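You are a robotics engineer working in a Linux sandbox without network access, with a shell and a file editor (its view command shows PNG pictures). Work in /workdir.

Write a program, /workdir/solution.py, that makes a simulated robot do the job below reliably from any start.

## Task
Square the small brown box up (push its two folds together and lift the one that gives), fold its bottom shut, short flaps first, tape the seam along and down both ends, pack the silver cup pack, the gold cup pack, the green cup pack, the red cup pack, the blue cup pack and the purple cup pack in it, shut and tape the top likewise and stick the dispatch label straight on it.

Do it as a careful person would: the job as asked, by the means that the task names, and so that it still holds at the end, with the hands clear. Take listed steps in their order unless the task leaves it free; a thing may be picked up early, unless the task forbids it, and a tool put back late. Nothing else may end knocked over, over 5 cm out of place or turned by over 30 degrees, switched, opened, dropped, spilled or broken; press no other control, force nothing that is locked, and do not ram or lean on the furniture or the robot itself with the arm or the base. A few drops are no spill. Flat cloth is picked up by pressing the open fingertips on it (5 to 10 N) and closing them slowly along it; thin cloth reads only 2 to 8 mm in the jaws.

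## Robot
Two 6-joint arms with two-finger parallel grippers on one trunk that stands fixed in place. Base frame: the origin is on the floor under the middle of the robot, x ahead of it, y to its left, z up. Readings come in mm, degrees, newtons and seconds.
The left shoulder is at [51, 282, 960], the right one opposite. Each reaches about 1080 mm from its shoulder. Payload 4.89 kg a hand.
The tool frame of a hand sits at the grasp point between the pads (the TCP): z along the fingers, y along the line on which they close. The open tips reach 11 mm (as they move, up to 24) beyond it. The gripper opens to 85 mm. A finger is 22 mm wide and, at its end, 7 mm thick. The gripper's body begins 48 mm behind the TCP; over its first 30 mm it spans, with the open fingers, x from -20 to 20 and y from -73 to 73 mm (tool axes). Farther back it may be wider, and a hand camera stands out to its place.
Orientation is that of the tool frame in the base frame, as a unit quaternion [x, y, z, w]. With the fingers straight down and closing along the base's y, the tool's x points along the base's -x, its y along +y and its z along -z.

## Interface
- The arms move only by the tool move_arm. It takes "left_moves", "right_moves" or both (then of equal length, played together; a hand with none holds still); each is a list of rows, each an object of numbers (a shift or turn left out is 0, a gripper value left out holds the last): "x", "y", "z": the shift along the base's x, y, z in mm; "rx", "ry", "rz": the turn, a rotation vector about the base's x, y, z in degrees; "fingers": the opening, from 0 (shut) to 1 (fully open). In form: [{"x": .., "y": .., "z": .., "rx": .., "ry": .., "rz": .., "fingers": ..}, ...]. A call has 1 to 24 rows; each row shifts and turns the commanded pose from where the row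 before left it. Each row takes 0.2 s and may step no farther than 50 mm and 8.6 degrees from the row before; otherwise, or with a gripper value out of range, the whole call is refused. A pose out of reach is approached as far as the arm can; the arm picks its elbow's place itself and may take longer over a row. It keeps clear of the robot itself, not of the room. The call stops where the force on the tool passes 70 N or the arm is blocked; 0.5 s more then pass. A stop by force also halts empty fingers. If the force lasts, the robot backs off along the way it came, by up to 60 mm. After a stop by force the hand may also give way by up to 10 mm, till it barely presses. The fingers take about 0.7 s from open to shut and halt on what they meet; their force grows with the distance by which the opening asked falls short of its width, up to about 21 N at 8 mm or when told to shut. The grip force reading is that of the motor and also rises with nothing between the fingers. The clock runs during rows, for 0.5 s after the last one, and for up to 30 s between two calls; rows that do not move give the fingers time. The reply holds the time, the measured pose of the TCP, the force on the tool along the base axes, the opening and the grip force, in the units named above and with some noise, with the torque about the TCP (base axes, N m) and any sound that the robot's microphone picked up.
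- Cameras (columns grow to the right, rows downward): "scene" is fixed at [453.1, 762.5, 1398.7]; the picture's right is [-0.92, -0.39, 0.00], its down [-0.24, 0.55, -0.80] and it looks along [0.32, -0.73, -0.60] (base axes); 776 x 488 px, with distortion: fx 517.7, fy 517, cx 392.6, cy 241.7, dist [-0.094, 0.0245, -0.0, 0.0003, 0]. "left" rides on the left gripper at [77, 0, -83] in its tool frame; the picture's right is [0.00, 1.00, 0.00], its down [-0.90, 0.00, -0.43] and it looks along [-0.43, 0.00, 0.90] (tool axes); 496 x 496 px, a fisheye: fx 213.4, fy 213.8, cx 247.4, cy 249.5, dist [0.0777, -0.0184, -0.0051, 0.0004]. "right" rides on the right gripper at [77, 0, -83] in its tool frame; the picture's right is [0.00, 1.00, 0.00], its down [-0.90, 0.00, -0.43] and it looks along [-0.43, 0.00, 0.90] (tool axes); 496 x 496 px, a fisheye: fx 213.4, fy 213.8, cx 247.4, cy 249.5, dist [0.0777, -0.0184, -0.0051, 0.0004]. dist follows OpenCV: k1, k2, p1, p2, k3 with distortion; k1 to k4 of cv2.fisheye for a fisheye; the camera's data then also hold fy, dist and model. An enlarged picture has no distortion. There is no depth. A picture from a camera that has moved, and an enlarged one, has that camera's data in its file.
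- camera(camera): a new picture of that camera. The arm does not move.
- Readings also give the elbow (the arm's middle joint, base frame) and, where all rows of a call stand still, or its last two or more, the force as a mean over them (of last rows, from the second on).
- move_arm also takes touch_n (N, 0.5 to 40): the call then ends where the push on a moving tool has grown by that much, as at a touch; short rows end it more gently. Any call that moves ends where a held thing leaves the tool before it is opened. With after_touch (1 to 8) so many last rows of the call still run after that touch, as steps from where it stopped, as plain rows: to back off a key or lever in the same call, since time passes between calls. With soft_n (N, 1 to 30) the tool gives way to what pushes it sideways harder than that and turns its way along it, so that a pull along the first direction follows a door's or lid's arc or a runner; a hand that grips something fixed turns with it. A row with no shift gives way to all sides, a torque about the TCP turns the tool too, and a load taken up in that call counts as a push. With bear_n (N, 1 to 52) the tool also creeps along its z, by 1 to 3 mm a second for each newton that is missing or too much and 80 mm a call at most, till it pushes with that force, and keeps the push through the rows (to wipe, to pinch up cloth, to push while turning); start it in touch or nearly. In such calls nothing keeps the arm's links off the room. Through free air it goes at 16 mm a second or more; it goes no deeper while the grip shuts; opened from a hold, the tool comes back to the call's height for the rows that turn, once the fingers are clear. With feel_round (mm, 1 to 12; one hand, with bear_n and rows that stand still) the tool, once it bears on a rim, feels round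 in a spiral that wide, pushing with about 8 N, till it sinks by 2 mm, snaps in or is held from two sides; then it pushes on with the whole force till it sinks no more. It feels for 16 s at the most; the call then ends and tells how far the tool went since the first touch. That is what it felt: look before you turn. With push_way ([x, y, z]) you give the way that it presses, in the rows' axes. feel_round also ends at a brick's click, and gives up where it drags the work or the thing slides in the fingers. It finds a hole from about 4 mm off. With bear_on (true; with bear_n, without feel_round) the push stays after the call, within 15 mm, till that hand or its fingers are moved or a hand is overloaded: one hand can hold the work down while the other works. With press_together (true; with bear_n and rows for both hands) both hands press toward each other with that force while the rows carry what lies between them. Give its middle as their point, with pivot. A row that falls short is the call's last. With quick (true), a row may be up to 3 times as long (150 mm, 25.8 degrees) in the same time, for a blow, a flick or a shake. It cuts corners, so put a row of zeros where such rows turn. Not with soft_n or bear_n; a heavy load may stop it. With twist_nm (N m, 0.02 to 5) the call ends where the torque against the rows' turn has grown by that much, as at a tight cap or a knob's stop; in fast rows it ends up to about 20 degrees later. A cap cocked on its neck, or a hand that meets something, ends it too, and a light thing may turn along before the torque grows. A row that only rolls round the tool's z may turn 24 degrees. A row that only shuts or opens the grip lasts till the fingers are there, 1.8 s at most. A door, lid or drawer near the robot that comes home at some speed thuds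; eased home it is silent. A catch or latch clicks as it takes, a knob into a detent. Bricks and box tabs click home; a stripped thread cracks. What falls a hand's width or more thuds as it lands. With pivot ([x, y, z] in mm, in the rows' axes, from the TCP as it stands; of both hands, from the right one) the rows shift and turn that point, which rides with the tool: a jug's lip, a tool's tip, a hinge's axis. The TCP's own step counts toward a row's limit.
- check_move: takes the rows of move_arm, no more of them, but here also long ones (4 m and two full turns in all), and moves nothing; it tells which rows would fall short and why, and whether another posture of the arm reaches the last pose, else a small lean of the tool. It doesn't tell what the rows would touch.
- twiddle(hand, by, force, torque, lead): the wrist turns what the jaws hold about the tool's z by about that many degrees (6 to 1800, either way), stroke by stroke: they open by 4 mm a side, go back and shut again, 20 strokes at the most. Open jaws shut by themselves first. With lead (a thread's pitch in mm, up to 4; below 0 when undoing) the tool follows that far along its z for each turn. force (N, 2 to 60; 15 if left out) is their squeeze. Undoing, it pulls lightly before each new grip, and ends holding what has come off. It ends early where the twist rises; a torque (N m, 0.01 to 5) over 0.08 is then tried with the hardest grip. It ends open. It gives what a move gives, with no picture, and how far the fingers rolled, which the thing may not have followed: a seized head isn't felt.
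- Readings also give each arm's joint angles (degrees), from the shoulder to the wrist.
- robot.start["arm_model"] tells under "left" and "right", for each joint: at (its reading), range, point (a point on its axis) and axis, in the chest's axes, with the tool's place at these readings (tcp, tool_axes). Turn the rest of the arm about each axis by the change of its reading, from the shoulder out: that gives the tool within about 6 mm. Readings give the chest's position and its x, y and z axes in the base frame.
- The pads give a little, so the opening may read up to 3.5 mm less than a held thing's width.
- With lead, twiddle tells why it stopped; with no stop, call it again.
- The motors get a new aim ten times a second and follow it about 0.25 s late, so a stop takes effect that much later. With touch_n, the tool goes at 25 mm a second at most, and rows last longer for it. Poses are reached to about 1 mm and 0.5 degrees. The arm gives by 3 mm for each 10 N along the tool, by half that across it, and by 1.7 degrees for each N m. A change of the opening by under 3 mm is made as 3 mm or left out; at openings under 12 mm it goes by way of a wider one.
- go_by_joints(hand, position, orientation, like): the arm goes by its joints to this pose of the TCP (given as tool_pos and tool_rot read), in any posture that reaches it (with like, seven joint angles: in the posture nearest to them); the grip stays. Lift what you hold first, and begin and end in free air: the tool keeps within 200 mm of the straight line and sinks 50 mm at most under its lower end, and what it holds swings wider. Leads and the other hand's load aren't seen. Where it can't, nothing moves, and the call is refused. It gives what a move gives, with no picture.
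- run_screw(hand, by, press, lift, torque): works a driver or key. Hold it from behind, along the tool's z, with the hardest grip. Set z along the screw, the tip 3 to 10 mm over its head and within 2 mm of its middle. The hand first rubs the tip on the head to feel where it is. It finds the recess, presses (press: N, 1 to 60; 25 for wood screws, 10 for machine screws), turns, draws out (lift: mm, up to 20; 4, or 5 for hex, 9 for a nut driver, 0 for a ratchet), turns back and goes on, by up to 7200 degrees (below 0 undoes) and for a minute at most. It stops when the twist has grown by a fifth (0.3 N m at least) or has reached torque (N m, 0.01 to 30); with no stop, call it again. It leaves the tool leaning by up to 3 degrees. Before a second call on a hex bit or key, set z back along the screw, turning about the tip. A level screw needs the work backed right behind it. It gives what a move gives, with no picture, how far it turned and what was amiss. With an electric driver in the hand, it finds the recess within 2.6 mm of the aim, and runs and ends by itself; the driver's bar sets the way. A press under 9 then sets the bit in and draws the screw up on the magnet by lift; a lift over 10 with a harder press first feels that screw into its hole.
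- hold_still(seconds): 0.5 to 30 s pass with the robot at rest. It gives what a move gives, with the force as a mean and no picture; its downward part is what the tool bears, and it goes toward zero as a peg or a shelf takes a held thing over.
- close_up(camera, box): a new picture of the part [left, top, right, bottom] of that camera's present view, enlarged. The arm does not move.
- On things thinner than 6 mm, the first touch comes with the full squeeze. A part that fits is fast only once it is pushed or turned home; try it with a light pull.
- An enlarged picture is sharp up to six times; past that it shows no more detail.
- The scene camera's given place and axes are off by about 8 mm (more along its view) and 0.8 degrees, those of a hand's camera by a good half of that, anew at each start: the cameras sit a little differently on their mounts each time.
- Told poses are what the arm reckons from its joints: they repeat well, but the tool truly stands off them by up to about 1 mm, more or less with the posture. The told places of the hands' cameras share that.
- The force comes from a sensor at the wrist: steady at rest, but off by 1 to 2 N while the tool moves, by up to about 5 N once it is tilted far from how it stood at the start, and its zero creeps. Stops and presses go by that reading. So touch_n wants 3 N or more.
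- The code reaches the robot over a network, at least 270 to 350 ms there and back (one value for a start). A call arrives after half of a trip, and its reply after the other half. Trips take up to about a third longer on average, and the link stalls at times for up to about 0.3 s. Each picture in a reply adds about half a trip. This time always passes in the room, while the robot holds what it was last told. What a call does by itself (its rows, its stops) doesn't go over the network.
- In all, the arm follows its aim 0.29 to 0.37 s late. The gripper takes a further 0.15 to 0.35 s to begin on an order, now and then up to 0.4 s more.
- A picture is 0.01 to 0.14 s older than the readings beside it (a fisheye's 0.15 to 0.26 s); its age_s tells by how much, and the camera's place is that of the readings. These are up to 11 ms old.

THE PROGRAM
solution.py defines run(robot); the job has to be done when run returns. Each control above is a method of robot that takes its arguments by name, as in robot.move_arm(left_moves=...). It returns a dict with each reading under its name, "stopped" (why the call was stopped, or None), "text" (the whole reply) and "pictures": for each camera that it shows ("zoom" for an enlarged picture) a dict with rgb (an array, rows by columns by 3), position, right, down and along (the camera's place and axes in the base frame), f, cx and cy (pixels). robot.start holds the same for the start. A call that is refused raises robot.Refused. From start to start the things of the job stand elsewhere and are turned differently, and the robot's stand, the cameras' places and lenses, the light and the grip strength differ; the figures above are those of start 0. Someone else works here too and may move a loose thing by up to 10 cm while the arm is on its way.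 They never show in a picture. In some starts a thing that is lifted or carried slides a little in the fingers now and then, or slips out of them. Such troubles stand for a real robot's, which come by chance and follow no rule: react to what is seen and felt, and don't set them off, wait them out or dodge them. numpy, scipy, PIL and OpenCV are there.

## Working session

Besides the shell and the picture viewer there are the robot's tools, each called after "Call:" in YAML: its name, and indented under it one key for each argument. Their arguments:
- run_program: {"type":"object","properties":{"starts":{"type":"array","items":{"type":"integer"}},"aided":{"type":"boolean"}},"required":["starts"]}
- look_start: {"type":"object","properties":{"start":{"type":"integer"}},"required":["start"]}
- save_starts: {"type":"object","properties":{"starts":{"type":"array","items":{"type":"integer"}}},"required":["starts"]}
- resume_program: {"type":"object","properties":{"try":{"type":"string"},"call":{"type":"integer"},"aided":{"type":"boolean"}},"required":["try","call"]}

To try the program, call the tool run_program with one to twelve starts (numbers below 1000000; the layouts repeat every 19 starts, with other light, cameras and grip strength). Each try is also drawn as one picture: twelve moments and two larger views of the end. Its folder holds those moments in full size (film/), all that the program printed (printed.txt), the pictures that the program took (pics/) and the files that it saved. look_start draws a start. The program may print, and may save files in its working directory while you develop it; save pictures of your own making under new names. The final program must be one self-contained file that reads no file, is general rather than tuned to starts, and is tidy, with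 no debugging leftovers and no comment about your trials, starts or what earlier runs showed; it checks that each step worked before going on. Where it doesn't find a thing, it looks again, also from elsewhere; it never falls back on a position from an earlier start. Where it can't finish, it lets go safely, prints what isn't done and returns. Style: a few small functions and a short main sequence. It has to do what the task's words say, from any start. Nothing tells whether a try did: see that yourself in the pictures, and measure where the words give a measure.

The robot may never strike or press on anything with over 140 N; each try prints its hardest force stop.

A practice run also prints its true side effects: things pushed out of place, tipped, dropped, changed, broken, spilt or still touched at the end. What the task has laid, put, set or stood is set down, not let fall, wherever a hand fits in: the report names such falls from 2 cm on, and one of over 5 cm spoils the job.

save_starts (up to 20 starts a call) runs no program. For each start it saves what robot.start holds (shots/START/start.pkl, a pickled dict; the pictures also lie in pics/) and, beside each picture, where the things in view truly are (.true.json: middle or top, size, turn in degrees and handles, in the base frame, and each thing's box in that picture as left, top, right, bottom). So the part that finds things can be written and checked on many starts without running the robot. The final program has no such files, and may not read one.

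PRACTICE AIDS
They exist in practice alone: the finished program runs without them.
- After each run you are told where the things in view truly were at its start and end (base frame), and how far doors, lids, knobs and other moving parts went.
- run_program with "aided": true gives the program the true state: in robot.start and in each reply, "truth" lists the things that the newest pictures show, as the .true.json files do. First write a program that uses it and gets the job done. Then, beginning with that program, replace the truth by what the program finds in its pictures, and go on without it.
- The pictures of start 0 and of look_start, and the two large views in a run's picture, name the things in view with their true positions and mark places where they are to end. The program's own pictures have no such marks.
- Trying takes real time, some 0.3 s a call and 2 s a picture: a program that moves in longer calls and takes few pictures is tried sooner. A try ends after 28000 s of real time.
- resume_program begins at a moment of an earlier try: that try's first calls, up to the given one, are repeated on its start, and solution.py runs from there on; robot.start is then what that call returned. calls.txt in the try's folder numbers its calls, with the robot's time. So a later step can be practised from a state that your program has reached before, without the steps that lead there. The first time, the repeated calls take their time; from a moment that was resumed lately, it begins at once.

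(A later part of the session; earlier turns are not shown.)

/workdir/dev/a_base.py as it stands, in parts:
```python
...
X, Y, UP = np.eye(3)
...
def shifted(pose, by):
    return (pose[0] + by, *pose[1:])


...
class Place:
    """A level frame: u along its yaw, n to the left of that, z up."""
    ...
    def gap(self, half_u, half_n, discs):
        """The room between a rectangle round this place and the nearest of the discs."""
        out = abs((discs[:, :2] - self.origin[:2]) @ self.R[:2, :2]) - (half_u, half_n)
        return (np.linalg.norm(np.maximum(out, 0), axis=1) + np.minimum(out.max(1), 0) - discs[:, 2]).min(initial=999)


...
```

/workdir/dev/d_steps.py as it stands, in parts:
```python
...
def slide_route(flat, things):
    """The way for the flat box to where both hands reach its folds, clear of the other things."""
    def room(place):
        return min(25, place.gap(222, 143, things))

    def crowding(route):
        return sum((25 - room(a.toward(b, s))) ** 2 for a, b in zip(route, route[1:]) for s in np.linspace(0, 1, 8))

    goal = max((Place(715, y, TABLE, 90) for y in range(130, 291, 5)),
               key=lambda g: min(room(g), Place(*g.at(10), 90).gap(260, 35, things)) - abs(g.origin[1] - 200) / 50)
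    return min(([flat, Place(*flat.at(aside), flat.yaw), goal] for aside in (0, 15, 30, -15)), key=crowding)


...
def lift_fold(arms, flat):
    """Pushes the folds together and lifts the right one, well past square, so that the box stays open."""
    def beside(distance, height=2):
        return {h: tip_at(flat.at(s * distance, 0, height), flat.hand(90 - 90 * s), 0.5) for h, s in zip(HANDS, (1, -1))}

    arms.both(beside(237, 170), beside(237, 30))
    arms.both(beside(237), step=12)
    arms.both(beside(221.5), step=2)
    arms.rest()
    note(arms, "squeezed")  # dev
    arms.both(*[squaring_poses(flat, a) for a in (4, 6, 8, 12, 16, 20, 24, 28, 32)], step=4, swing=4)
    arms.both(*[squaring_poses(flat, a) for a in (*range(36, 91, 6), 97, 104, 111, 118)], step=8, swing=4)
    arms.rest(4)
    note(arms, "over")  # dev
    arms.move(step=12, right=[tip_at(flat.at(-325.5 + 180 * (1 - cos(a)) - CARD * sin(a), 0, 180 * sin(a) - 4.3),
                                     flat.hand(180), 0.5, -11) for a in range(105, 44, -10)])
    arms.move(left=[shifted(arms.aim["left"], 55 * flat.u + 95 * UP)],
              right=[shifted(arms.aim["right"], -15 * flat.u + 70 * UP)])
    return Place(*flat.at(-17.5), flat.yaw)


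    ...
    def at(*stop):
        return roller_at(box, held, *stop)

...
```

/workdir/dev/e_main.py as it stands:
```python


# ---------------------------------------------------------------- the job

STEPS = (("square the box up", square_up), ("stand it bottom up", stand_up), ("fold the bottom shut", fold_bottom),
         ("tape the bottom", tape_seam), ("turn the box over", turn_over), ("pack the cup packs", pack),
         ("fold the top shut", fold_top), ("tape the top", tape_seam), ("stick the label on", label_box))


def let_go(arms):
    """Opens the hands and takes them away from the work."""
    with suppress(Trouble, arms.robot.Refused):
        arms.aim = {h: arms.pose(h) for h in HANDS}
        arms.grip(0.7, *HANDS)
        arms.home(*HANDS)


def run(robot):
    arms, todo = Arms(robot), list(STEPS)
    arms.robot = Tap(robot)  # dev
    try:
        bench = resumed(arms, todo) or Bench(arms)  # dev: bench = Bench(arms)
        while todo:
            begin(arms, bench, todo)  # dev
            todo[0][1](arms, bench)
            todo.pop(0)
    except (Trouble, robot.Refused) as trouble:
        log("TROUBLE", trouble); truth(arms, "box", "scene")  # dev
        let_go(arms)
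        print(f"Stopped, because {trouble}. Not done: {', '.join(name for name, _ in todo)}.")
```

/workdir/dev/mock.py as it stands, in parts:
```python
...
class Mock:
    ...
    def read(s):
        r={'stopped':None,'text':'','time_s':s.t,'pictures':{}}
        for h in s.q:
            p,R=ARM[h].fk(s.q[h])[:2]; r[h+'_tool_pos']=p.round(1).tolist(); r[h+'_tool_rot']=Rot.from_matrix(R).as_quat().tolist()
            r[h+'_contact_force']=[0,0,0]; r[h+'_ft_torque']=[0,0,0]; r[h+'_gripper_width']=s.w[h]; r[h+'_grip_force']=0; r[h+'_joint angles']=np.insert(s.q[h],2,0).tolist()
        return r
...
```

```bash
cd /workdir/dev; cat build.py dry.py tv.py mont.py; cat mock.py | head -70
```

```text
"""build.py [final] [resume=RUN:STEP] [stop=STEP]"""
import sys,re,base64,pickle,glob,os
os.chdir('/workdir/dev'); A=dict((a.split('=')+[''])[:2] for a in sys.argv[1:])
F=['a_base.py','b_aid.py','b_eyes.py','c_find.py','d_steps.py','e_main.py']
if 'final' in A:
    F.remove('b_aid.py'); out=[]
    for l in ''.join(open(f).read() for f in F).split('\n'):
        if '# dev: ' in l: out.append(re.match(' *',l)[0]+l.split('# dev: ')[1])
        elif not l.endswith('# dev'): out.append(l)
    s='\n'.join(out)
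else:
    s=''.join(open(f).read() for f in F)
    if 'resume' in A:
        r,k=A['resume'].split(':'); d=glob.glob(f'/workdir/runs/{r}*')[0]; b=open(f'{d}/state{k}.pkl','rb').read()
        s=s.replace('RESUME = None','RESUME = %r'%base64.b64encode(b).decode()); print('resume',os.path.basename(d),'call',pickle.loads(b)['n'])
    if 'stop' in A: s=s.replace('STOP_AT = None','STOP_AT = '+A['stop']).replace("raise SystemExit","raise Trouble('stop')")
open(A.get('out','/workdir/solution.py'),'w').write(s); compile(s,'s','exec'); print(len(s.split('\n')),'lines')
"""dry.py [layouts] : kinematic dry run with stubbed vision; -v lists each call"""
import sys,os,io,json,glob,re,contextlib,numpy as np
from multiprocessing import Pool
import mock,lay
GUNS={1:(694,541,-10)}
for f in glob.glob('/workdir/runs/036_*/truth.json'):
    g=json.load(open(f))['red tape gun']; GUNS[int(f.split('start')[1].split('/')[0])%19]=(*g['handles'][0][:2],g['yaw'])
if os.path.exists('/workdir/dev/guns.json'): GUNS.update({int(k):v for k,v in json.load(open('/workdir/dev/guns.json')).items()})
def one(L):
    os.makedirs(f'/tmp/mock{L}',exist_ok=True); os.chdir(f'/tmp/mock{L}')
    g={}; exec(open('/workdir/solution.py').read(),g); m=mock.Mock(); m.obst.pop('cups'); T=lay.truth(L); P=g['Place']; vec=g['vec']
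    b=T['small brown box inside']; y=np.radians(b['yaw']); c=np.array(b['top'][:2])+44.5*np.array([-np.sin(y),np.cos(y)]); yaw=b['yaw']+180
    S={'flat':P(*(vec(*c,740)-90*g['heading'](yaw)),yaw)}
    gun=GUNS.get(L,(c[0]-30,c[1]+290,-12)); l=T['dispatch label']
    def locate(views,solids,colour,guess,*a):
        if colour=='brown': return S['flat']
        if colour=='red': return P(*gun[:2],769,gun[2])
        return P(*l['centre'],l['yaw']+90) if guess.origin[2]==815 else guess
    sr=g['slide_route']; ofb=g['on_flat_box']
    def on_flat(f,h):
        if h==60: S['flat']=f
        return ofb(f,h)
    g.update(locate=locate,on_flat_box=on_flat,locate_box=lambda v,s,guess,size:(guess,size),search=lambda *a:(0,0,0),fit=lambda v,m,start,*a:(np.array(start,float),1),
      locate_cups=lambda v,cols,mid,half:{k:(vec(*T[k+' cup pack']['centre'][:2],740) if mid[2]==740 else mid) for k in cols},
      feel=lambda arms,free,guess,f,gv:(arms.move(left=[free,guess],step=6,swing=4),0)[1],require=lambda *a:None,truth=lambda *a:None,snap=lambda *a,**k:None)
    class FV:
        tint=0
        def sample(s,*a): return np.zeros((2,2,2))
        pixels=local=lambda s,*a:0
    g['Arms'].views=lambda s,*h:[FV() for _ in h]
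    w=g['Arms'].width; g['Arms'].width=lambda s,h:w(s,h) or 22
    bg=g['begin']
    def begin(a,b,t):
        print('STEP',t[0][0]); bg(a,b,t); m.obst.pop('box',0)
        if 'label' in t[0][0] or 'tape the top' in t[0][0]: m.obst['box']=([-134,-94,-103],[134,94,3],b.box)
        if 'tape the bottom' in t[0][0]: m.obst['box']=([-134,-94,-192],[134,94,3],b.box)
        m.obst['leaflet']=([925,0,740],[1100,420,760])
        m.obst['gun']=([-60,-45,-29],[250,80,29],b.gun)
        if 'tape' in t[0][0]: m.obst.pop('gun')
        m.obst['feeder']=([-33,-60,-75],[87,60,0],b.label)
    g['begin']=begin
    out=io.StringIO()
    with contextlib.redirect_stdout(out): g['run'](m)
    lines=out.getvalue().split('\n'); open('calls.txt','w').write(out.getvalue()); bad=[]; step='survey'
    for ln in lines:
        if ln.startswith('STEP'): step=ln[5:]
        elif ln and ln[0].isdigit():
            cl=float(ln.split('clear ')[1].split()[0]); e=max(int(x) for x in re.findall(r'\.\.(\d+)',ln)); st=max(int(x) for x in re.findall(r'step(\d+)',ln)); s5=min(float(x) for x in re.findall(r's5=([\d.]+)',ln))
            if 'SHORT' in ln or cl<8 or e>147 or st>26 or s5<0.2: bad.append(f'   [{step}] {ln}')
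        elif ln: bad.append(ln)
    route=[x for x in open('log.txt') if 'route' in x]
    return f'layout {L} t={m.t:.0f} gun{tuple(int(x) for x in gun)} '+''.join(route).rstrip()+''.join('\n'+x for x in bad[:12])
if __name__=='__main__':
    for r in Pool(os.cpu_count()).imap(one,[int(a) for a in sys.argv[1:]] or range(19)): print(r,flush=True)
import sys,json,time,numpy as np,cv2
from PIL import Image
import vis
exec(open('/workdir/dev/a_base.py').read()); exec(open('/workdir/dev/b_eyes.py').read())
np.set_printoptions(precision=1,suppress=True,linewidth=200)
S=(38,40,42,46,48,50,51,53)
def V(path,mount=None,cast=None):
    side='left' if path.endswith('_l') else 'right'
    return View(vis.load(path),side,np.zeros(6) if mount is None else mount[side],np.zeros(2) if cast is None else cast[side])
def truth(s): return json.load(open(f'/workdir/runs/036_start{s}/truth.json'))
def flat_true(T):
    b=T['small brown box']; yaw=b['yaw']+180; return np.r_[(np.array(b['centre'])-90*heading(yaw))[:2],yaw]
def draw(v,solids,colour=None,reach=3,scale=2):
    im=cv2.resize(np.asarray(v.picture['rgb']),None,fx=scale,fy=scale,interpolation=cv2.INTER_CUBIC)
    for s in solids:
        B,o=v.outline(s)
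        for p in v.pixels(B@s): cv2.circle(im,tuple(((p+.5)*scale-.5).round().astype(int).tolist()),1,(0,255,0),-1)
        if colour:
            for p in v.border(s,colour,reach)[1]: cv2.circle(im,tuple(((p+.5)*scale-.5).round().astype(int).tolist()),1,(255,0,255),-1)
    return im
def show(ims,cols,width):
    ims=[cv2.resize(i,(width,int(width*i.shape[0]/i.shape[1])),interpolation=cv2.INTER_AREA) for i in ims]
    while len(ims)%cols: ims.append(ims[0]*0)
    Image.fromarray(np.vstack([np.hstack(ims[i:i+cols]) for i in range(0,len(ims),cols)])).save('/tmp/m.png')
#!/usr/bin/env python3
import sys,glob
from PIL import Image,ImageDraw
# mont.py cols width files...
cols=int(sys.argv[1]); w=int(sys.argv[2]); fs=sys.argv[3:]
ims=[Image.open(f).convert('RGB') for f in fs]
ims=[i.resize((w,int(i.height*w/i.width)),Image.LANCZOS) for i in ims]
rows=[ims[i:i+cols] for i in range(0,len(ims),cols)]
H=sum(max(i.height for i in r) for r in rows)
W=Image.new('RGB',(w*cols,H)); y=0;k=0
for r in rows:
    for j,i in enumerate(r):
        ImageDraw.Draw(i).text((3,3),fs[k].split('/')[-1][:-4],fill=(255,255,0)); k+=1
        W.paste(i,(j*w,y))
    y+=max(i.height for i in r)
W.save('/tmp/m.png')
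import numpy as np,sys,pickle,re
from scipy.spatial.transform import Rotation as Rot
from kin import ARM
def caps(h,q,width=85):
    p,R,P,Ax=ARM[h].fk(q); z=R[:,2]; W=p-242*z; n=P[4]-P[3]; n/=np.linalg.norm(n)
    hw=50+width*0.14
    return {'upper':(P[1],P[2]+131*n,60),'elbow':(P[2]+160*n,P[2],62),'fore':(P[2],P[3],45),'w1':(P[3]-15*n,P[4],45),
      'w2':(P[4]-(W-P[4])*0.15,W,45),'w3':(W-15*z,p-118*z,42),'palm':(p-72*z-R[:,1]*(hw-10),p-72*z+R[:,1]*(hw-10),22),
      'f1':(p-50*z+R[:,1]*(hw-8),p+10*z+R[:,1]*(width/2+3),11),'f2':(p-50*z-R[:,1]*(hw-8),p+10*z-R[:,1]*(width/2+3),11),
      'cam':(p+R@[40,0,-115],p+R@[84,0,-98],22)}
def segd(a,b,c,d):
    t=np.linspace(0,1,14)[:,None]; X=a+(b-a)*t; v=d-c; s=np.clip((X-c)@v/(v@v),0,1)[:,None]
    return np.linalg.norm(X-c-s*v,axis=1).min()
def boxd(a,b,lo,hi,fr=None):
    X=a+(b-a)*np.linspace(0,1,10)[:,None]
    if fr is not None: X=(X-fr.origin)@fr.R
    return np.linalg.norm(np.maximum(0,np.maximum(lo-X,X-hi)),axis=1).min()
def clear(qs,ws,obst):
    C={h:caps(h,qs[h],ws[h]) for h in qs}; out=[]
    for n,(a,b,r) in C['left'].items():
        for m,(c,d,s) in C['right'].items(): out.append((segd(a,b,c,d)-r-s,'L%s/R%s'%(n,m)))
    for h in C:
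        for n,(a,b,r) in C[h].items():
            if n in('w3','palm','cam','f1','f2'):
                for m in('fore','upper'): c,d,s=C[h][m]; out.append((segd(a,b,c,d)-r-s,'%s%s/%s'%(h[0].upper(),n,m)))
            if n in('f1','f2'): continue
            for m,(lo,hi,*fr) in obst.items(): out.append((boxd(a,b,np.array(lo),np.array(hi),*fr)-r,'%s%s/%s'%(h[0].upper(),n,m)))
    return sorted(out)
OBST={'table':([575,-340,700],[1250,800,740]),'cups':([590,-300,740],[950,-30,808])}
class Refused(Exception): pass
class Mock:
    Refused=Refused
    def __init__(s,q=None):
        s.q=q or {'left':np.array([3.6,14.7,85.1,99.9,90,3.6]),'right':np.array([-2.5,1,95.9,97,89.9,-2.5])}
        s.cmd={h:ARM[h].fk(s.q[h])[:2] for h in s.q}; s.w={h:85. for h in s.q}; s.t=0; s.n=0; s.obst=dict(OBST)
        s.start=s.read(); s.start['arm_model']=pickle.load(open('/workdir/shots/0/start.pkl','rb'))['arm_model']
    def read(s):
        r={'stopped':None,'text':'','time_s':s.t,'pictures':{}}
        for h in s.q:
            p,R=ARM[h].fk(s.q[h])[:2]; r[h+'_tool_pos']=p.round(1).tolist(); r[h+'_tool_rot']=Rot.from_matrix(R).as_quat().tolist()
            r[h+'_contact_force']=[0,0,0]; r[h+'_ft_torque']=[0,0,0]; r[h+'_gripper_width']=s.w[h]; r[h+'_grip_force']=0; r[h+'_joint angles']=np.insert(s.q[h],2,0).tolist()
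        return r
    def move_arm(s,left_moves=None,right_moves=None,**kw):
        s.n+=1; rows={h:m for h,m in(('left',left_moves),('right',right_moves)) if m}; worst=(1e9,''); err={h:0 for h in rows}; step=dict(err); s5={h:1 for h in rows}; q3={h:[999,0] for h in rows}
        N=len(next(iter(rows.values())))
        for i in range(N):
            for h in rows:
                r=rows[h][i]; p,R=s.cmd[h]; g=lambda *k:np.array([r.get(a,0) for a in k],float)
                s.cmd[h]=(p+g('x','y','z'),Rot.from_rotvec(g('rx','ry','rz'),degrees=True).as_matrix()@R)
                if 'fingers' in r: s.w[h]=85*r['fingers']
                q,e=ARM[h].ik(*s.cmd[h],s.q[h]); err[h]=max(err[h],e); step[h]=max(step[h],np.abs(q-s.q[h]).max()); s.q[h]=q; q3[h]=[min(q3[h][0],q[2]),max(q3[h][1],q[2])]; s5[h]=min(s5[h],abs(np.sin(np.radians(q[4]))))
            if i%2==0 or i==N-1: worst=min(worst,clear(s.q,s.w,s.obst)[0])
        s.t+=0.2*N+0.9
        print(s.n,*['%s p%s q%s step%.0f s5=%.2f e%.0f..%.0f%s'%(h[0],s.cmd[h][0].round().astype(int),s.q[h].round().astype(int),step[h],s5[h],*q3[h],' SHORT %.0f'%err[h] if err[h]>1 else '') for h in rows],'clear %.0f %s'%worst)
        return s.read()
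    def hold_still(s,seconds): return s.read()
    def camera(s,camera): return {'pictures':{camera:{'rgb':np.zeros((4,4,3),np.uint8)}},'stopped':None}
    def close_up(s,camera,box): return {'pictures':{'zoom':{'rgb':np.zeros((4,4,3),np.uint8)}},'stopped':None}
def from_text(L,R): return {'left':np.array(L,float),'right':np.array(R,float)}
if __name__=='__main__':
    import os; os.makedirs('/tmp/mock',exist_ok=True); os.chdir('/tmp/mock')
    g={}; exec(open('/workdir/solution.py').read(),g); m=Mock()
    if 'MOCK_START' in g:
        for h,(p,R) in g['MOCK_START'].items(): m.q[h]=ARM[h].ik(np.array(p,float),R,m.q[h],200)[0]
        m=Mock(m.q)
    g['run'](m)
```

```bash
cd /workdir/dev; rm -f c_steps.py.bak; mv c_steps.py old/ 2>/dev/null; python3 - <<'E'
s=open('d_steps.py').read()
s=s.replace("Place(*g.at(10), 90).gap(260, 35, things)","Place(*g.at(18), 90).gap(268, 35, things)")
s=s.replace('shifted(arms.aim["left"], 55 * flat.u + 95 * UP)','shifted(arms.aim["left"], 20 * flat.u + 100 * UP)')
open('d_steps.py','w').write(s)
E
python3 build.py
```

```text
1197 lines
```

Call:
run_program:
  starts: [20,38,42]
  aided: true

```text
start 20: the program ran to its end; ended at 596 s after 279 calls; force stops 0; side effects: none; picture: runs/037_start20/film.png
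truly, at the start (base frame, mm): small brown box middle [765.0, 290.0, 742.0], turned -90.0 degrees; silver cup pack middle [615.0, -101.0, 774.0], turned -43.0 degrees; small brown box inside top [720.0, 290.0, 833.0], turned -90.0 degrees; gold cup pack middle [734.0, -74.0, 774.0], turned -174.0 degrees; green cup pack middle [830.0, -95.0, 774.0], turned -81.0 degrees; red cup pack middle [652.0, -217.0, 774.0], turned -124.0 degrees; blue cup pack middle [813.0, -228.0, 774.0], turned 87.0 degrees; purple cup pack middle [910.0, -250.0, 774.0], turned -121.0 degrees; dispatch label middle [940.0, -130.0, 815.0], turned -90.0 degrees; small brown box back bottom flap middle [669.0, 110.0, 752.0], turned to 0.0 degrees (shut 90.0, open 0.0); small brown box front bottom flap middle [669.0, 290.0, 742.0], turned to 0.0 degrees (shut 90.0, open 0.0); small brown box left bottom flap middle [673.0, 330.0, 749.0], turned to 0.0 degrees (shut 90.0, open 0.0); small brown box right bottom flap middle [673.0, 70.0, 745.0], turned to -0.0 degrees (shut 90.0, open 0.0); small brown box back wall middle [765.0, 110.0, 752.0], turned to 178.0 degrees (shut 90.0, open 0.0); label feeder middle [966.0, -130.0, 777.0], turned -90.0 degrees; small brown box left wall middle [765.0, 330.0, 749.0], turned to 2.0 degrees (shut 90.0, open 0.0)
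truly, at the end (base frame, mm): small brown box middle [708.0, 222.0, 792.0], turned 1.0 degrees; silver cup pack middle [695.0, 130.0, 778.0], turned 113.0 degrees; gold cup pack middle [724.0, 180.0, 778.0], turned -107.0 degrees; red cup pack middle [628.0, 128.0, 781.0], turned 34.0 degrees; blue cup pack middle [813.0, -228.0, 774.0], turned 87.0 degrees; purple cup pack middle [910.0, -250.0, 774.0], turned -121.0 degrees; dispatch label middle [940.0, -130.0, 815.0], turned -90.0 degrees; small brown box back top flap middle [713.0, 39.0, 889.0], turned to 0.8 degrees (shut 90.0, open 0.0); small brown box front top flap middle [708.0, 222.0, 889.0], turned to 0.0 degrees (shut 90.0, open 0.0); small brown box left top flap middle [579.0, 128.0, 885.0], turned to 0.6 degrees (shut 90.0, open 0.0); small brown box back wall middle [713.0, 38.0, 792.0], turned to 90.9 degrees (shut 90.0, open 0.0); small brown box left wall middle [578.0, 128.0, 792.0], turned to 89.1 degrees (shut 90.0, open 0.0); small brown box right top flap middle [842.0, 132.0, 885.0], turned to 0.0 degrees (shut 90.0, open 0.0); small brown box left bottom flap middle [624.0, 129.0, 746.0], turned to 90.0 degrees (shut 90.0, open 0.0); red tape gun middle [792.0, 542.0, 769.0], turned -10.0 degrees; small brown box front bottom flap middle [708.0, 176.0, 742.0], turned to 90.2 degrees (shut 90.0, open 0.0)
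truly, parts that move: small brown box back bottom flap turns from 90 (shut) to 0 (open) degrees: 0 at the start, 0 to 90.3 on the way, 90.2 at the end; small brown box front bottom flap turns from 90 (shut) to 0 (open) degrees: 0 at the start, 0 to 90.3 on the way, 90.2 at the end; small brown box left bottom flap turns from 90 (shut) to 0 (open) degrees: 0 at the start, -1 to 153.3 on the way, 90 at the end; small brown box right bottom flap turns from 90 (shut) to 0 (open) degrees: -0 at the start, -0.4 to 151.9 on the way, 90 at the end; small brown box back wall turns from 90 (shut) to 0 (open) degrees: 178 at the start, 45 to 178 on the way, 90.9 at the end; small brown box left wall turns from 90 (shut) to 0 (open) degrees: 2 at the start, 2 to 135 on the way, 89.1 at the end; small brown box left top flap turns from 90 (shut) to 0 (open) degrees: 0 at the start, 0 to 0.6 on the way, 0.6 at the end; small brown box right top flap turns from 90 (shut) to 0 (open) degrees: -0 at the start, -0 to -0 on the way, 0 at the end
Stopped, because the red cup pack is not to be seen. Not done: pack the cup packs, fold the top shut, tape the top, stick the label on.

start 38: the program ran to its end; ended at 325 s after 146 calls; force stops 0; side effects: cups tape gun on the floor; picture: runs/037_start38/film.png
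truly, at the start (base frame, mm): small brown box middle [687.0, 269.0, 742.0], turned -75.0 degrees; silver cup pack middle [686.0, -85.0, 774.0], turned 174.0 degrees; small brown box inside top [644.0, 258.0, 833.0], turned -75.0 degrees; gold cup pack middle [975.0, -240.0, 774.0], turned 172.0 degrees; green cup pack middle [842.0, -99.0, 774.0], turned -93.0 degrees; red cup pack middle [664.0, -228.0, 774.0], turned -95.0 degrees; blue cup pack middle [749.0, -203.0, 774.0], turned -81.0 degrees; purple cup pack middle [829.0, -188.0, 774.0], turned -62.0 degrees; dispatch label middle [962.0, -104.0, 815.0], turned -86.0 degrees; small brown box front bottom flap middle [594.0, 245.0, 742.0], turned to 0.0 degrees (shut 90.0, open 0.0); small brown box left bottom flap middle [588.0, 284.0, 749.0], turned to 0.0 degrees (shut 90.0, open 0.0); small brown box back bottom flap middle [640.0, 71.0, 752.0], turned to 0.0 degrees (shut 90.0, open 0.0); small brown box left wall middle [677.0, 308.0, 749.0], turned to 2.0 degrees (shut 90.0, open 0.0); small brown box back wall middle [733.0, 95.0, 752.0], turned to 178.0 degrees (shut 90.0, open 0.0); small brown box left top flap middle [767.0, 332.0, 749.0], turned to 0.0 degrees (shut 90.0, open 0.0); small brown box front top flap middle [781.0, 294.0, 742.0], turned to 0.0 degrees (shut 90.0, open 0.0)
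truly, at the end (base frame, mm): small brown box middle [660.0, 228.0, 881.0], turned -144.0 degrees; silver cup pack middle [724.0, -132.0, 774.0], turned 175.0 degrees; small brown box inside top [715.0, 154.0, 926.0], turned -144.0 degrees; gold cup pack middle [975.0, -240.0, 774.0], turned 172.0 degrees; green cup pack middle [842.0, -99.0, 774.0], turned -93.0 degrees; red cup pack middle [664.0, -228.0, 774.0], turned -95.0 degrees; blue cup pack middle [749.0, -203.0, 774.0], turned -81.0 degrees; purple cup pack middle [829.0, -188.0, 774.0], turned -62.0 degrees; dispatch label middle [962.0, -104.0, 815.0], turned -86.0 degrees; small brown box front bottom flap middle [682.0, 200.0, 961.0], turned to 51.4 degrees (shut 90.0, open 0.0); small brown box right bottom flap middle [646.0, 104.0, 925.0], turned to 93.5 degrees (shut 90.0, open 0.0); small brown box right wall middle [610.0, 77.0, 881.0], turned to 90.7 degrees (shut 90.0, open 0.0); small brown box back bottom flap middle [749.0, 111.0, 959.0], turned to 53.6 degrees (shut 90.0, open 0.0); small brown box left bottom flap middle [786.0, 206.0, 926.0], turned to 92.7 degrees (shut 90.0, open 0.0); small brown box back wall middle [771.0, 82.0, 881.0], turned to 89.3 degrees (shut 90.0, open 0.0); small brown box left wall middle [822.0, 233.0, 881.0], turned to 90.7 degrees (shut 90.0, open 0.0)
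truly, parts that move: small brown box front bottom flap turns from 90 (shut) to 0 (open) degrees: 0 at the start, 0 to 90.4 on the way, 51.4 at the end; small brown box left bottom flap turns from 90 (shut) to 0 (open) degrees: 0 at the start, -3 to 154.6 on the way, 92.7 at the end; small brown box back bottom flap turns from 90 (shut) to 0 (open) degrees: 0 at the start, 0 to 90.4 on the way, 53.6 at the end; small brown box left wall turns from 90 (shut) to 0 (open) degrees: 2 at the start, 2 to 135 on the way, 90.7 at the end; small brown box back wall turns from 90 (shut) to 0 (open) degrees: 178 at the start, 45 to 178 on the way, 89.3 at the end; small brown box left top flap turns from 90 (shut) to 0 (open) degrees: 0 at the start, 0 to 0 on the way, -0 at the end; small brown box front top flap turns from 90 (shut) to 0 (open) degrees: 0 at the start, 0 to 1.5 on the way, 1.5 at the end; small brown box back top flap turns from 90 (shut) to 0 (open) degrees: 0 at the start, 0 to 0 on the way, 0 at the end
Stopped, because the tape does not stick. Not done: tape the bottom, turn the box over, pack the cup packs, fold the top shut, tape the top, stick the label on.

start 42: the program ran to its end; ended at 153 s after 80 calls; force stops 0; side effects: none; picture: runs/037_start42/film.png
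truly, at the start (base frame, mm): small brown box middle [763.0, 316.0, 742.0], turned -95.0 degrees; silver cup pack middle [676.0, -17.0, 774.0], turned 63.0 degrees; small brown box inside top [718.0, 320.0, 833.0], turned -95.0 degrees; gold cup pack middle [778.0, -77.0, 774.0], turned 128.0 degrees; green cup pack middle [902.0, -61.0, 774.0], turned 72.0 degrees; red cup pack middle [680.0, -104.0, 774.0], turned -158.0 degrees; blue cup pack middle [709.0, -189.0, 774.0], turned 58.0 degrees; purple cup pack middle [873.0, -148.0, 774.0], turned -121.0 degrees; dispatch label middle [1044.0, -36.0, 815.0], turned -115.0 degrees; small brown box back bottom flap middle [650.0, 145.0, 752.0], turned to 0.0 degrees (shut 90.0, open 0.0); small brown box front bottom flap middle [667.0, 325.0, 742.0], turned to 0.0 degrees (shut 90.0, open 0.0); small brown box left bottom flap middle [674.0, 364.0, 749.0], turned to 0.0 degrees (shut 90.0, open 0.0); small brown box right bottom flap middle [651.0, 105.0, 745.0], turned to -0.0 degrees (shut 90.0, open 0.0); small brown box back wall middle [746.0, 137.0, 752.0], turned to 178.0 degrees (shut 90.0, open 0.0); small brown box left wall middle [766.0, 356.0, 749.0], turned to 2.0 degrees (shut 90.0, open 0.0); small brown box right wall middle [743.0, 97.0, 745.0], turned to 2.0 degrees (shut 90.0, open 0.0)
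truly, at the end (base frame, mm): small brown box middle [763.0, 316.0, 742.0], turned -95.0 degrees; silver cup pack middle [676.0, -17.0, 774.0], turned 63.0 degrees; small brown box inside top [718.0, 320.0, 833.0], turned -95.0 degrees; gold cup pack middle [778.0, -77.0, 774.0], turned 128.0 degrees; green cup pack middle [902.0, -61.0, 774.0], turned 72.0 degrees; red cup pack middle [680.0, -104.0, 774.0], turned -158.0 degrees; blue cup pack middle [709.0, -189.0, 774.0], turned 58.0 degrees; purple cup pack middle [873.0, -148.0, 774.0], turned -121.0 degrees; dispatch label middle [1044.0, -36.0, 815.0], turned -115.0 degrees; small brown box left bottom flap middle [674.0, 364.0, 749.0], turned to 0.0 degrees (shut 90.0, open 0.0); small brown box front bottom flap middle [667.0, 325.0, 742.0], turned to 0.0 degrees (shut 90.0, open 0.0); small brown box left wall middle [766.0, 356.0, 749.0], turned to 2.0 degrees (shut 90.0, open 0.0); small brown box right bottom flap middle [651.0, 105.0, 745.0], turned to -0.0 degrees (shut 90.0, open 0.0); small brown box back bottom flap middle [650.0, 145.0, 752.0], turned to 0.0 degrees (shut 90.0, open 0.0); small brown box left top flap middle [858.0, 348.0, 749.0], turned to 0.0 degrees (shut 90.0, open 0.0)
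truly, parts that move: small brown box back bottom flap turns from 90 (shut) to 0 (open) degrees: 0 at the start, 0 to 0 on the way, 0 at the end; small brown box front bottom flap turns from 90 (shut) to 0 (open) degrees: 0 at the start, 0 to 0 on the way, 0 at the end; small brown box left bottom flap turns from 90 (shut) to 0 (open) degrees: 0 at the start, 0 to 0 on the way, 0 at the end; small brown box right bottom flap turns from 90 (shut) to 0 (open) degrees: -0 at the start, -0 to -0 on the way, -0 at the end; small brown box back wall turns from 90 (shut) to 0 (open) degrees: 178 at the start, 178 to 178 on the way, 178 at the end; small brown box left wall turns from 90 (shut) to 0 (open) degrees: 2 at the start, 2 to 2 on the way, 2 at the end; small brown box right wall turns from 90 (shut) to 0 (open) degrees: 2 at the start, 2 to 2 on the way, 2 at the end; small brown box left top flap turns from 90 (shut) to 0 (open) degrees: 0 at the start, 0 to 0 on the way, 0 at the end
Stopped, because the flat box does not slide. Not done: square the box up, stand it bottom up, fold the bottom shut, tape the bottom, turn the box over, pack the cup packs, fold the top shut, tape the top, stick the label on.
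```

```bash
cd /workdir/runs; cut -c1-220 037_start20/log.txt | head -230
```

```text
   calibrated [765.6 201.8  90.1   0.9  -0.5  -0.2   0.1  -0.   -0.1  -0.4  -1.6   6.   -0.5   0.2  -0.4] 0.98
   locate red [693.  542.4  -9.9] 1.0
   locate white [ 942.4 -129.5    0.3] 1.0
   cup silver [ 616. -101.  803.] 0.86
   cup gold [733. -74. 803.] 0.92
   cup green [829. -93. 803.] 0.94
   cup red [ 654. -215.  803.] 0.97
   cup blue [ 814. -227.  803.] 0.69
   cup purple [ 908. -247.  803.] 0.81
== STEP 0 square the box up #37 t=71
   locate brown [765.5 202.7  90.1] 0.99
     T#40 bbf=0 bw=178 fbf=0 ftf=0 lbf=0 ltf=0 lw=2 | in [720.0, 290.0, 833.0] -90.0 | front [765.0, 290.0, 742.0] -90.0 0
   locate brown [765.6 202.   90.1] 0.61
   route [765.5 202.7  90.1] [765.5 202.7  90.1] [715. 215.  90.] 31
pressed #46 t=87 | l e[1.5 1.1 9.5] F[-1.5,0.9,18.0] w43.6 | r e[-1.9  1.6 12.1] F[-4.5,-3.2,23.4] w46.1
   ! #48 move_arm 90.6 stopped in row 3 (right hand): the held thing left the tool; the commanded pose is now the
   locate brown [719.7 214.9  90.5] 0.99
     T#53 bbf=0 bw=178 fbf=0 ftf=0 lbf=0 ltf=0 lw=2 | in [673.0, 302.0, 833.0] -90.0 | front [718.0, 302.0, 742.0] -90.0 0
squeezed #57 t=110 | l e[-0.8  9.3  1.9] F[0.4,25.0,1.1] w42.5 | r e[ 0.6 -8.6 -0.4] F[-0.3,-26.7,2.1] w42.5
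over #62 t=130 | l e[-0.8  0.9  2.2] F[2.1,3.8,-0.6] w42.5 | r e[ 0.5 -0.1 -0.2] F[-1.5,-4.8,0.9] w42.5
   box lying_shape [720.1 197.4  91.1  60.6] 0.88
     T#68 bbf=0 btf=0 bw=118 lbf=0 ltf=0 lw=62 rbf=-0 rw=62 | in [674.0, 196.0, 833.0] -89.0 | front [719.0, 196.0, 742.0] -89.0 0
== STEP 1 stand it bottom up #68 t=143
flaps gripped #71 t=153 | l e[-1.9  0.3  1.4] F[-0.3,-1.5,0.4] w3.6 | r e[ 0.6 -0.1 -0.1] F[-1.4,-5.5,-1.7] w3.6
worked #75 t=165 | l e[-3.4 -0.  -0.4] F[-2.7,-2.5,-6.0] w5.6 | r e[1.7 0.1 2.9] F[2.6,-0.5,2.6] w5.2
stood #78 t=173 | l e[-2.8  0.4  2.7] F[0.8,1.3,2.7] w3.6 | r e[ 0.6 -0.3  0.8] F[-1.5,-2.8,2.2] w3.6
   box standing_shape [702.7 164.1  71.  278.1] 0.89
     T#84 bbf=0 fbf=0 lbf=1 lw=88 rbf=-0 rtf=0 rw=88 | in [702.0, 163.0, 926.0] -109.0 | front [615.0, 193.0, 881.0] -109.0 90
regripped #87 t=190 | l e[-0.9  0.5  0.4] F[-0.7,0.5,0.1] w3.6 | r e[ 0.2  0.1 -0.8] F[0.3,-1.1,0.9] w3.6
   box standing_shape [707.  150.7  36.5 277.9] 0.9
     T#95 bbf=0 bw=91 fbf=0 lbf=1 lw=89 rbf=0 rw=89 | in [706.0, 150.0, 926.0] -144.0 | front [651.0, 224.0, 881.0] -144.0 90
== STEP 2 fold the bottom shut #95 t=203
creased #99 t=223 | l e[-3.9 -1.1 -0. ] F[-3.4,-2.6,0.6] w34.4 | r e[3.1 1.1 0.9] F[2.7,1.7,0.7] w33.7
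long flaps down #105 t=241 | l e[-1.7 -1.4  7.1] F[2.5,-4.4,15.0] w34.4 | r e[0.4 1.5 4.7] F[-5.5,-0.8,8.7] w26.8
seam held #110 t=253 | l e[-2.5 -0.3  0.7] F[1.4,-1.0,0.0] w84.8 | r e[2.2 0.9 6.7] F[-3.1,-2.8,13.7] w86.8
   box standing_shape [706.9 152.1  36.4 188.6] 0.9
     T#113 bbf=90 bw=91 fbf=90 lbf=92 lw=89 rbf=91 rw=89 | in [706.0, 152.0, 926.0] -144.0 | front [652.0, 226.0, 881.0] -144.0 90
== STEP 3 tape the bottom #113 t=256
   locate red [693.  542.3 -10. ] 1.0
   locate red [693.2 542.6  -9.8] 1.0
     T#119 red tape gun [789.0, 542.0, 769.0] -10.0 0 [[694.0, 541.0, 769.0]]
   snap gun #122
     T#122 red tape gun [789.0, 542.0, 769.0] -10.0 0 [[694.0, 542.0, 769.0]]
roll [-170  -52  110] #126 t=285 | l e[-2.3 -0.8  1.9] F[1.4,-0.8,-3.0] w22.0
   snap gun #127
     T#127 red tape gun [491.0, -8.0, 996.0] 36.0 90 [[478.0, -18.0, 1090.0]]
   feel -3.0 3.5
   feel 1.0 4.7
   feel 4.9 6.8
   ! #136 move_arm 300.8 heard: rip, rip
roll [-135.1   18.   110. ] #136 t=301 | l e[-1.5 -0.6  1.7] F[1.3,-0.9,-3.5] w22.0
   feel -3.0 3.7
   ! #141 move_arm 308.0 heard: rip
   feel -0.3 7.2
   ! #143 move_arm 311.4 heard: rip
roll [-100.     9.3  105. ] #143 t=311 | l e[-1.8 -0.4  3.6] F[0.6,-1.6,3.5] w22.0
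   ! #146 move_arm 321.9 heard: rip, rip, rip
   ! #147 move_arm 326.4 heard: rip, rip, rip
roll [120.    9.3  42. ] #147 t=326 | l e[-1.6  0.3  1.4] F[3.7,-1.4,-0.5] w22.3
roll [150   2  35] #148 t=330 | l e[-0.7  0.5  1.2] F[3.6,-1.2,-3.0] w22.0
   ! #151 move_arm 334.9 heard: rip
   feel -3.0 6.6
   ! #153 move_arm 338.6 heard: rip
roll [138. -55.  35.] #153 t=339 | l e[0.6 2.6 1.4] F[9.0,2.7,-2.5] w22.3
   snap gun #154
     T#154 red tape gun [888.0, 286.0, 999.0] -145.0 90 [[957.0, 335.0, 1043.0]]
   ! #155 move_arm 343.6 heard: snap
roll [139. -55.  50.] #155 t=344 | l e[0.9 2.4 1.4] F[6.6,2.5,-5.3] w22.3
roll [185  40  70] #156 t=348 | l e[-0.5  0.4  1.6] F[2.0,-0.7,-3.8] w22.3
roll [ 20   0  85 260] #157 t=352 | l e[-0.4 -0.2  2.4] F[2.3,-0.9,-3.0] w22.3
   snap gun #160
     T#160 red tape gun [792.0, 542.0, 785.0] -10.0 0 [[697.0, 542.0, 785.0]]
   box standing_shape [707.4 152.5  36.8 189.7] 0.92
     T#167 bbf=90 bw=91 fbf=90 lbf=92 lw=89 rbf=91 rw=89 | in [707.0, 152.0, 926.0] -143.0 | front [652.0, 225.0, 881.0] -143.0 90
== STEP 4 turn the box over #167 t=373
clamped #169 t=382 | l e[-2.6  2.5  1.3] F[-5.8,6.8,1.6] w42.5 | r e[ 5.2 -3.4 -0.3] F[1.7,-14.3,2.8] w42.5
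rolled #172 t=390 | l e[-0.4  5.3  1.7] F[4.5,12.8,-1.5] w42.8 | r e[ 2.6 -4.1  0. ] F[-3.9,-14.2,4.7] w42.8
     T#175 bbf=90 btf=1 bw=91 fbf=90 ftf=0 rbf=90 rtf=0 rw=89 | in None None | front [708.0, 232.0, 874.0] -89.0 91
clamped #177 t=400 | l e[-1.4  4.7  1.8] F[0.5,10.6,0.9] w42.8 | r e[ 3.8 -4.9 -0.4] F[-1.6,-18.6,0.8] w42.5
rolled #179 t=406 | l e[-0.2  5.3  2.4] F[2.0,11.4,-0.7] w42.8 | r e[ 3.  -3.8  0.5] F[-4.2,-13.6,3.5] w42.8
   box standing_shape [710.9 130.9   1.5 188.8] 0.9
     T#186 bbf=90 btf=1 bw=91 ftf=0 lbf=90 ltf=1 lw=89 rtf=0 | in None None | front [708.0, 222.0, 792.0] 1.0 90
== STEP 5 pack the cup packs #186 t=416
   cup silver [ 616. -101.  803.] 0.97
     T#190 silver cup pack [615.0, -101.0, 774.0] -43.0 0
   cup silver [ 616. -101.  803.] 0.95
     T#193 silver cup pack [615.0, -101.0, 774.0] -43.0 0
cup, way (205, 10) #195 t=430 | r e[3.2 0.1 1.3] F[-0.9,-1.1,1.2] w48.8
set #200 t=445 | r e[ 3.6 -0.3  2.2] F[-0.7,-0.7,3.1] w48.8
   cup silver [693.9 130.3 809. ] 0.89
     T#204 silver cup pack [695.0, 130.0, 778.0] 113.0 0
   cup gold [734. -75. 803.] 0.96
     T#208 gold cup pack [734.0, -74.0, 774.0] -174.0 0
   cup gold [734. -75. 803.] 0.99
     T#211 gold cup pack [734.0, -74.0, 774.0] -174.0 0
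cup, way (205, 10) #213 t=466 | r e[3.1 0.  1.6] F[-1.0,-1.1,1.0] w48.4
set #217 t=478 | r e[3.4 0.3 2.2] F[-1.3,-1.2,3.1] w48.8
   cup gold [724.5 178.2 809. ] 0.58
     T#221 gold cup pack [724.0, 180.0, 778.0] -107.0 0
   cup green [831. -94. 803.] 0.94
     T#225 green cup pack [830.0, -95.0, 774.0] -81.0 0
   cup green [831. -95. 803.] 0.95
     T#228 green cup pack [830.0, -95.0, 774.0] -81.0 0
cup, way (205, 10) #230 t=498 | r e[3.6 0.2 2. ] F[-1.1,-1.0,0.7] w48.8
set #235 t=512 | r e[ 4.  -0.2  2.6] F[0.3,-0.7,1.5] w48.8
   cup green [727.3  85.2 809. ] 0.53
     T#239 green cup pack [727.0, 84.0, 778.0] 166.0 0
   cup red [ 653. -218.  803.] 0.91
     T#243 red cup pack [652.0, -217.0, 774.0] -124.0 0
   cup red [ 652. -217.  803.] 0.95
     T#246 red cup pack [652.0, -217.0, 774.0] -124.0 0
cup, way (205, 10) #248 t=533 | r e[ 3.8 -0.2  2.4] F[-1.4,-1.5,0.5] w48.4
   ! #253 move_arm 548.2 stopped in row 8 (right hand): the force on the tool changed by as much as was asked; the 
set #253 t=548 | r e[0. 0. 0.] F[-0.7,-0.3,0.9] w48.4
   cup red [627.9 128.5 809. ] 0.39
     T#257 red cup pack [628.0, 128.0, 781.0] 34.0 0
   cup red [ 910. -248.  803.] -0.29
   cup red [ 908. -249.  803.] -0.32
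TROUBLE the red cup pack is not to be seen
     T#277 btf=1 bw=91 ftf=0 ltf=1 rtf=0 | in None None | front [708.0, 222.0, 792.0] 1.0 90
```

```bash
cd /workdir/runs; cut -c1-220 037_start38/log.txt; echo; cut -c1-200 037_start42/log.txt
```

```text
   calibrated [709.6 181.8 105.    0.2  -5.1  -0.1  -0.1   0.3  -0.    1.4   0.6   7.4  -0.7  -0.   -0.6] 0.98
   locate red [708.3 602.  -31. ] 1.0
   locate white [ 961.7 -104.     3.7] 1.0
   cup silver [684. -86. 803.] 0.96
   cup gold [ 972. -241.  803.] 0.84
   cup green [ 840. -103.  803.] 0.97
   cup red [ 664. -231.  803.] 0.96
   cup blue [ 748. -204.  803.] 0.89
   cup purple [ 827. -188.  803.] 0.96
== STEP 0 square the box up #37 t=73
   locate brown [709.7 182.3 104.8] 0.99
     T#40 bbf=0 bw=178 fbf=0 ftf=0 lbf=0 ltf=0 lw=2 | in [644.0, 258.0, 833.0] -75.0 | front [687.0, 269.0, 742.0] -75.0 0
   locate brown [709.1 181.1 104.9] 0.61
   route [709.7 182.3 104.8] [702.1 211.3 104.8] [715. 215.  90.] 21
pressed #46 t=88 | l e[0.5 0.6 9.5] F[-3.1,1.6,22.9] w45.5 | r e[-0.7  1.7 12.7] F[-2.2,-2.1,22.8] w45.1
   ! #48 move_arm 92.9 stopped in row 3 (left hand): the held thing left the tool; the commanded pose is now the 
   locate brown [717.1 214.5  91.2] 0.99
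     T#53 bbf=0 bw=178 fbf=0 ftf=0 lbf=0 ltf=0 lw=2 | in [671.0, 304.0, 833.0] -89.0 | front [715.0, 305.0, 742.0] -89.0 0
squeezed #57 t=113 | l e[-0.3  9.3  1.9] F[-0.6,23.5,0.1] w42.3 | r e[ 1.9 -8.7 -0.2] F[0.8,-23.3,0.7] w42.7
over #62 t=133 | l e[0.7 1.2 1.2] F[1.0,2.6,-1.6] w42.3 | r e[ 0.8 -0.5 -0.4] F[-0.4,-3.7,0.2] w42.7
   box lying_shape [718.6 194.8  91.3  60. ] 0.86
     T#68 bbf=0 btf=0 bw=119 lbf=-0 ltf=-0 lw=61 rbf=-0 rw=61 | in [673.0, 197.0, 833.0] -89.0 | front [718.0, 198.0, 742.0] -89.0 0
== STEP 1 stand it bottom up #68 t=146
flaps gripped #71 t=156 | l e[0.7 0.1 2.3] F[1.5,-0.5,1.0] w3.5 | r e[ 0.7 -0.8  0.6] F[-3.2,2.6,2.0] w3.5
worked #75 t=168 | l e[-0.1  0.1  0.6] F[0.3,-3.7,-4.3] w6.3 | r e[ 1.  -0.3  1.6] F[-0.5,3.8,3.1] w6.3
stood #78 t=177 | l e[0.5 0.5 2.2] F[0.2,-1.1,1.2] w3.5 | r e[ 0.7 -0.5  0.5] F[0.6,1.3,1.0] w3.5
   box standing_shape [699.6 161.5  71.3 278. ] 0.89
     T#84 bbf=0 fbf=0 lbf=-0 lw=90 rbf=-0 rtf=-0 rw=90 | in [699.0, 162.0, 926.0] -109.0 | front [612.0, 192.0, 881.0] -109.0 90
regripped #87 t=193 | l e[0.7 0.6 1.1] F[-0.6,-1.6,0.3] w3.5 | r e[ 0.8 -0.7 -0.6] F[0.5,1.4,-0.2] w3.5
   box standing_shape [705.6 149.3  36.4 278.5] 0.92
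     T#95 bbf=0 bw=90 fbf=0 lbf=-0 lw=90 rbf=-0 rw=90 | in [705.0, 152.0, 926.0] -144.0 | front [651.0, 226.0, 881.0] -144.0 90
== STEP 2 fold the bottom shut #95 t=206
creased #99 t=226 | l e[-1.8  1.   1.5] F[-3.1,-1.7,2.1] w34.3 | r e[ 3.  -1.2  1.2] F[1.7,1.4,3.2] w33.9
long flaps down #105 t=245 | l e[0.  1.6 7.8] F[2.6,-4.3,13.6] w34.6 | r e[ 0.5 -0.5  4.6] F[-4.2,-0.2,7.1] w27.6
seam held #110 t=257 | l e[-1.   2.7  1.3] F[1.5,-0.9,-0.7] w85.0 | r e[ 2.7 -1.9  6.7] F[-1.9,-1.1,11.5] w86.8
   box standing_shape [707.6 148.8  36.6 189.4] 0.86
     T#113 bbf=90 bw=91 fbf=90 lbf=93 lw=89 rbf=94 rw=89 | in [707.0, 153.0, 926.0] -143.0 | front [652.0, 226.0, 881.0] -143.0 90
== STEP 3 tape the bottom #113 t=260
   locate red [708.3 602.  -31. ] 0.97
   locate red [709.  602.2 -31. ] 1.0
     T#119 red tape gun [799.0, 570.0, 769.0] -31.0 0 [[710.0, 603.0, 769.0]]
   snap gun #122
     T#122 red tape gun [800.0, 571.0, 769.0] -31.0 0 [[711.0, 604.0, 769.0]]
roll [-170  -52  110] #126 t=291 | l e[-0.1  3.1  2.5] F[2.1,-0.5,-4.0] w22.0
   snap gun #127
     T#127 red tape gun [501.0, -17.0, 995.0] -4.0 105 [[475.0, -4.0, 1085.0]]
   feel -3.0 4.9
   feel 0.7 4.7
   feel 4.6 5.4
   feel 7.6 5.5
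   feel 10.3 6.2
   feel 12.1 6.6
roll [-127.9   18.   110. ] #142 t=316 | l e[0.1 3.  2.5] F[1.2,0.0,-4.8] w22.0
TROUBLE the tape does not stick
     T#143 bbf=90 bw=91 fbf=90 lbf=93 lw=89 rbf=94 | in [708.0, 153.0, 926.0] -143.0 | front [653.0, 226.0, 881.0] -143.0 90
   ! #145 move_arm 320.4 stopped in row 3 (right hand): the held thing left the tool; the commanded pose is now the
   ! #146 move_arm 324.9 heard: thud

   calibrated [755.8 227.6  84.9   2.6   3.2  -2.3  -0.6   0.5  -0.    5.1  -0.7   6.1  -0.1   0.1   0. ] 0.98
   locate red [733.5 602.1 -10.3] 1.0
   locate white [1045.8  -37.3  -24.6] 0.95
   cup silver [677. -18. 803.] 0.9
   cup gold [778. -79. 803.] 0.95
   cup green [906. -64. 803.] 0.87
   cup red [ 679. -106.  803.] 0.98
   cup blue [ 710. -190.  803.] 0.86
   cup purple [ 872. -149.  803.] 0.92
== STEP 0 square the box up #37 t=71
   locate brown [755.9 227.6  84.8] 0.99
     T#40 bbf=0 bw=178 fbf=0 ftf=0 lbf=0 lw=2 rw=2 | in [718.0, 320.0, 833.0] -95.0 | front [763.0, 316.0, 742.0] -95.0 0
   locate brown [756.  226.9  85.1] 0.55
   locate brown [755.8 227.4  84.8] 0.99
     T#48 bbf=0 bw=178 fbf=0 ftf=0 lbf=0 ltf=0 lw=2 | in [718.0, 320.0, 833.0] -95.0 | front [763.0, 316.0, 742.0] -95.0 0
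   locate brown [755.9 226.8  85.1] 0.57
   locate brown [755.9 227.6  84.8] 0.99
     T#56 bbf=0 bw=178 fbf=0 ftf=0 lbf=0 ltf=0 lw=2 | in [718.0, 320.0, 833.0] -95.0 | front [763.0, 316.0, 742.0] -95.0 0
   locate brown [756.  226.9  85.1] 0.58
   locate brown [755.9 227.5  84.7] 0.99
     T#64 bbf=0 bw=178 fbf=0 ftf=0 lbf=0 ltf=0 lw=2 | in [718.0, 320.0, 833.0] -95.0 | front [763.0, 316.0, 742.0] -95.0 0
   locate brown [755.8 224.8  85. ] 0.55
   locate brown [756.  227.5  84.8] 0.99
     T#72 bbf=0 bw=178 fbf=0 ftf=0 lbf=0 ltf=0 lw=2 | in [718.0, 320.0, 833.0] -95.0 | front [763.0, 316.0, 742.0] -95.0 0
   locate brown [756.1 227.   85. ] 0.56
TROUBLE the flat box does not slide
     T#78 bbf=0 fbf=0 ftf=0 lbf=0 ltf=0 lw=2 | in [718.0, 320.0, 833.0] -95.0 | front [763.0, 316.0, 742.0] -95.0 0
```

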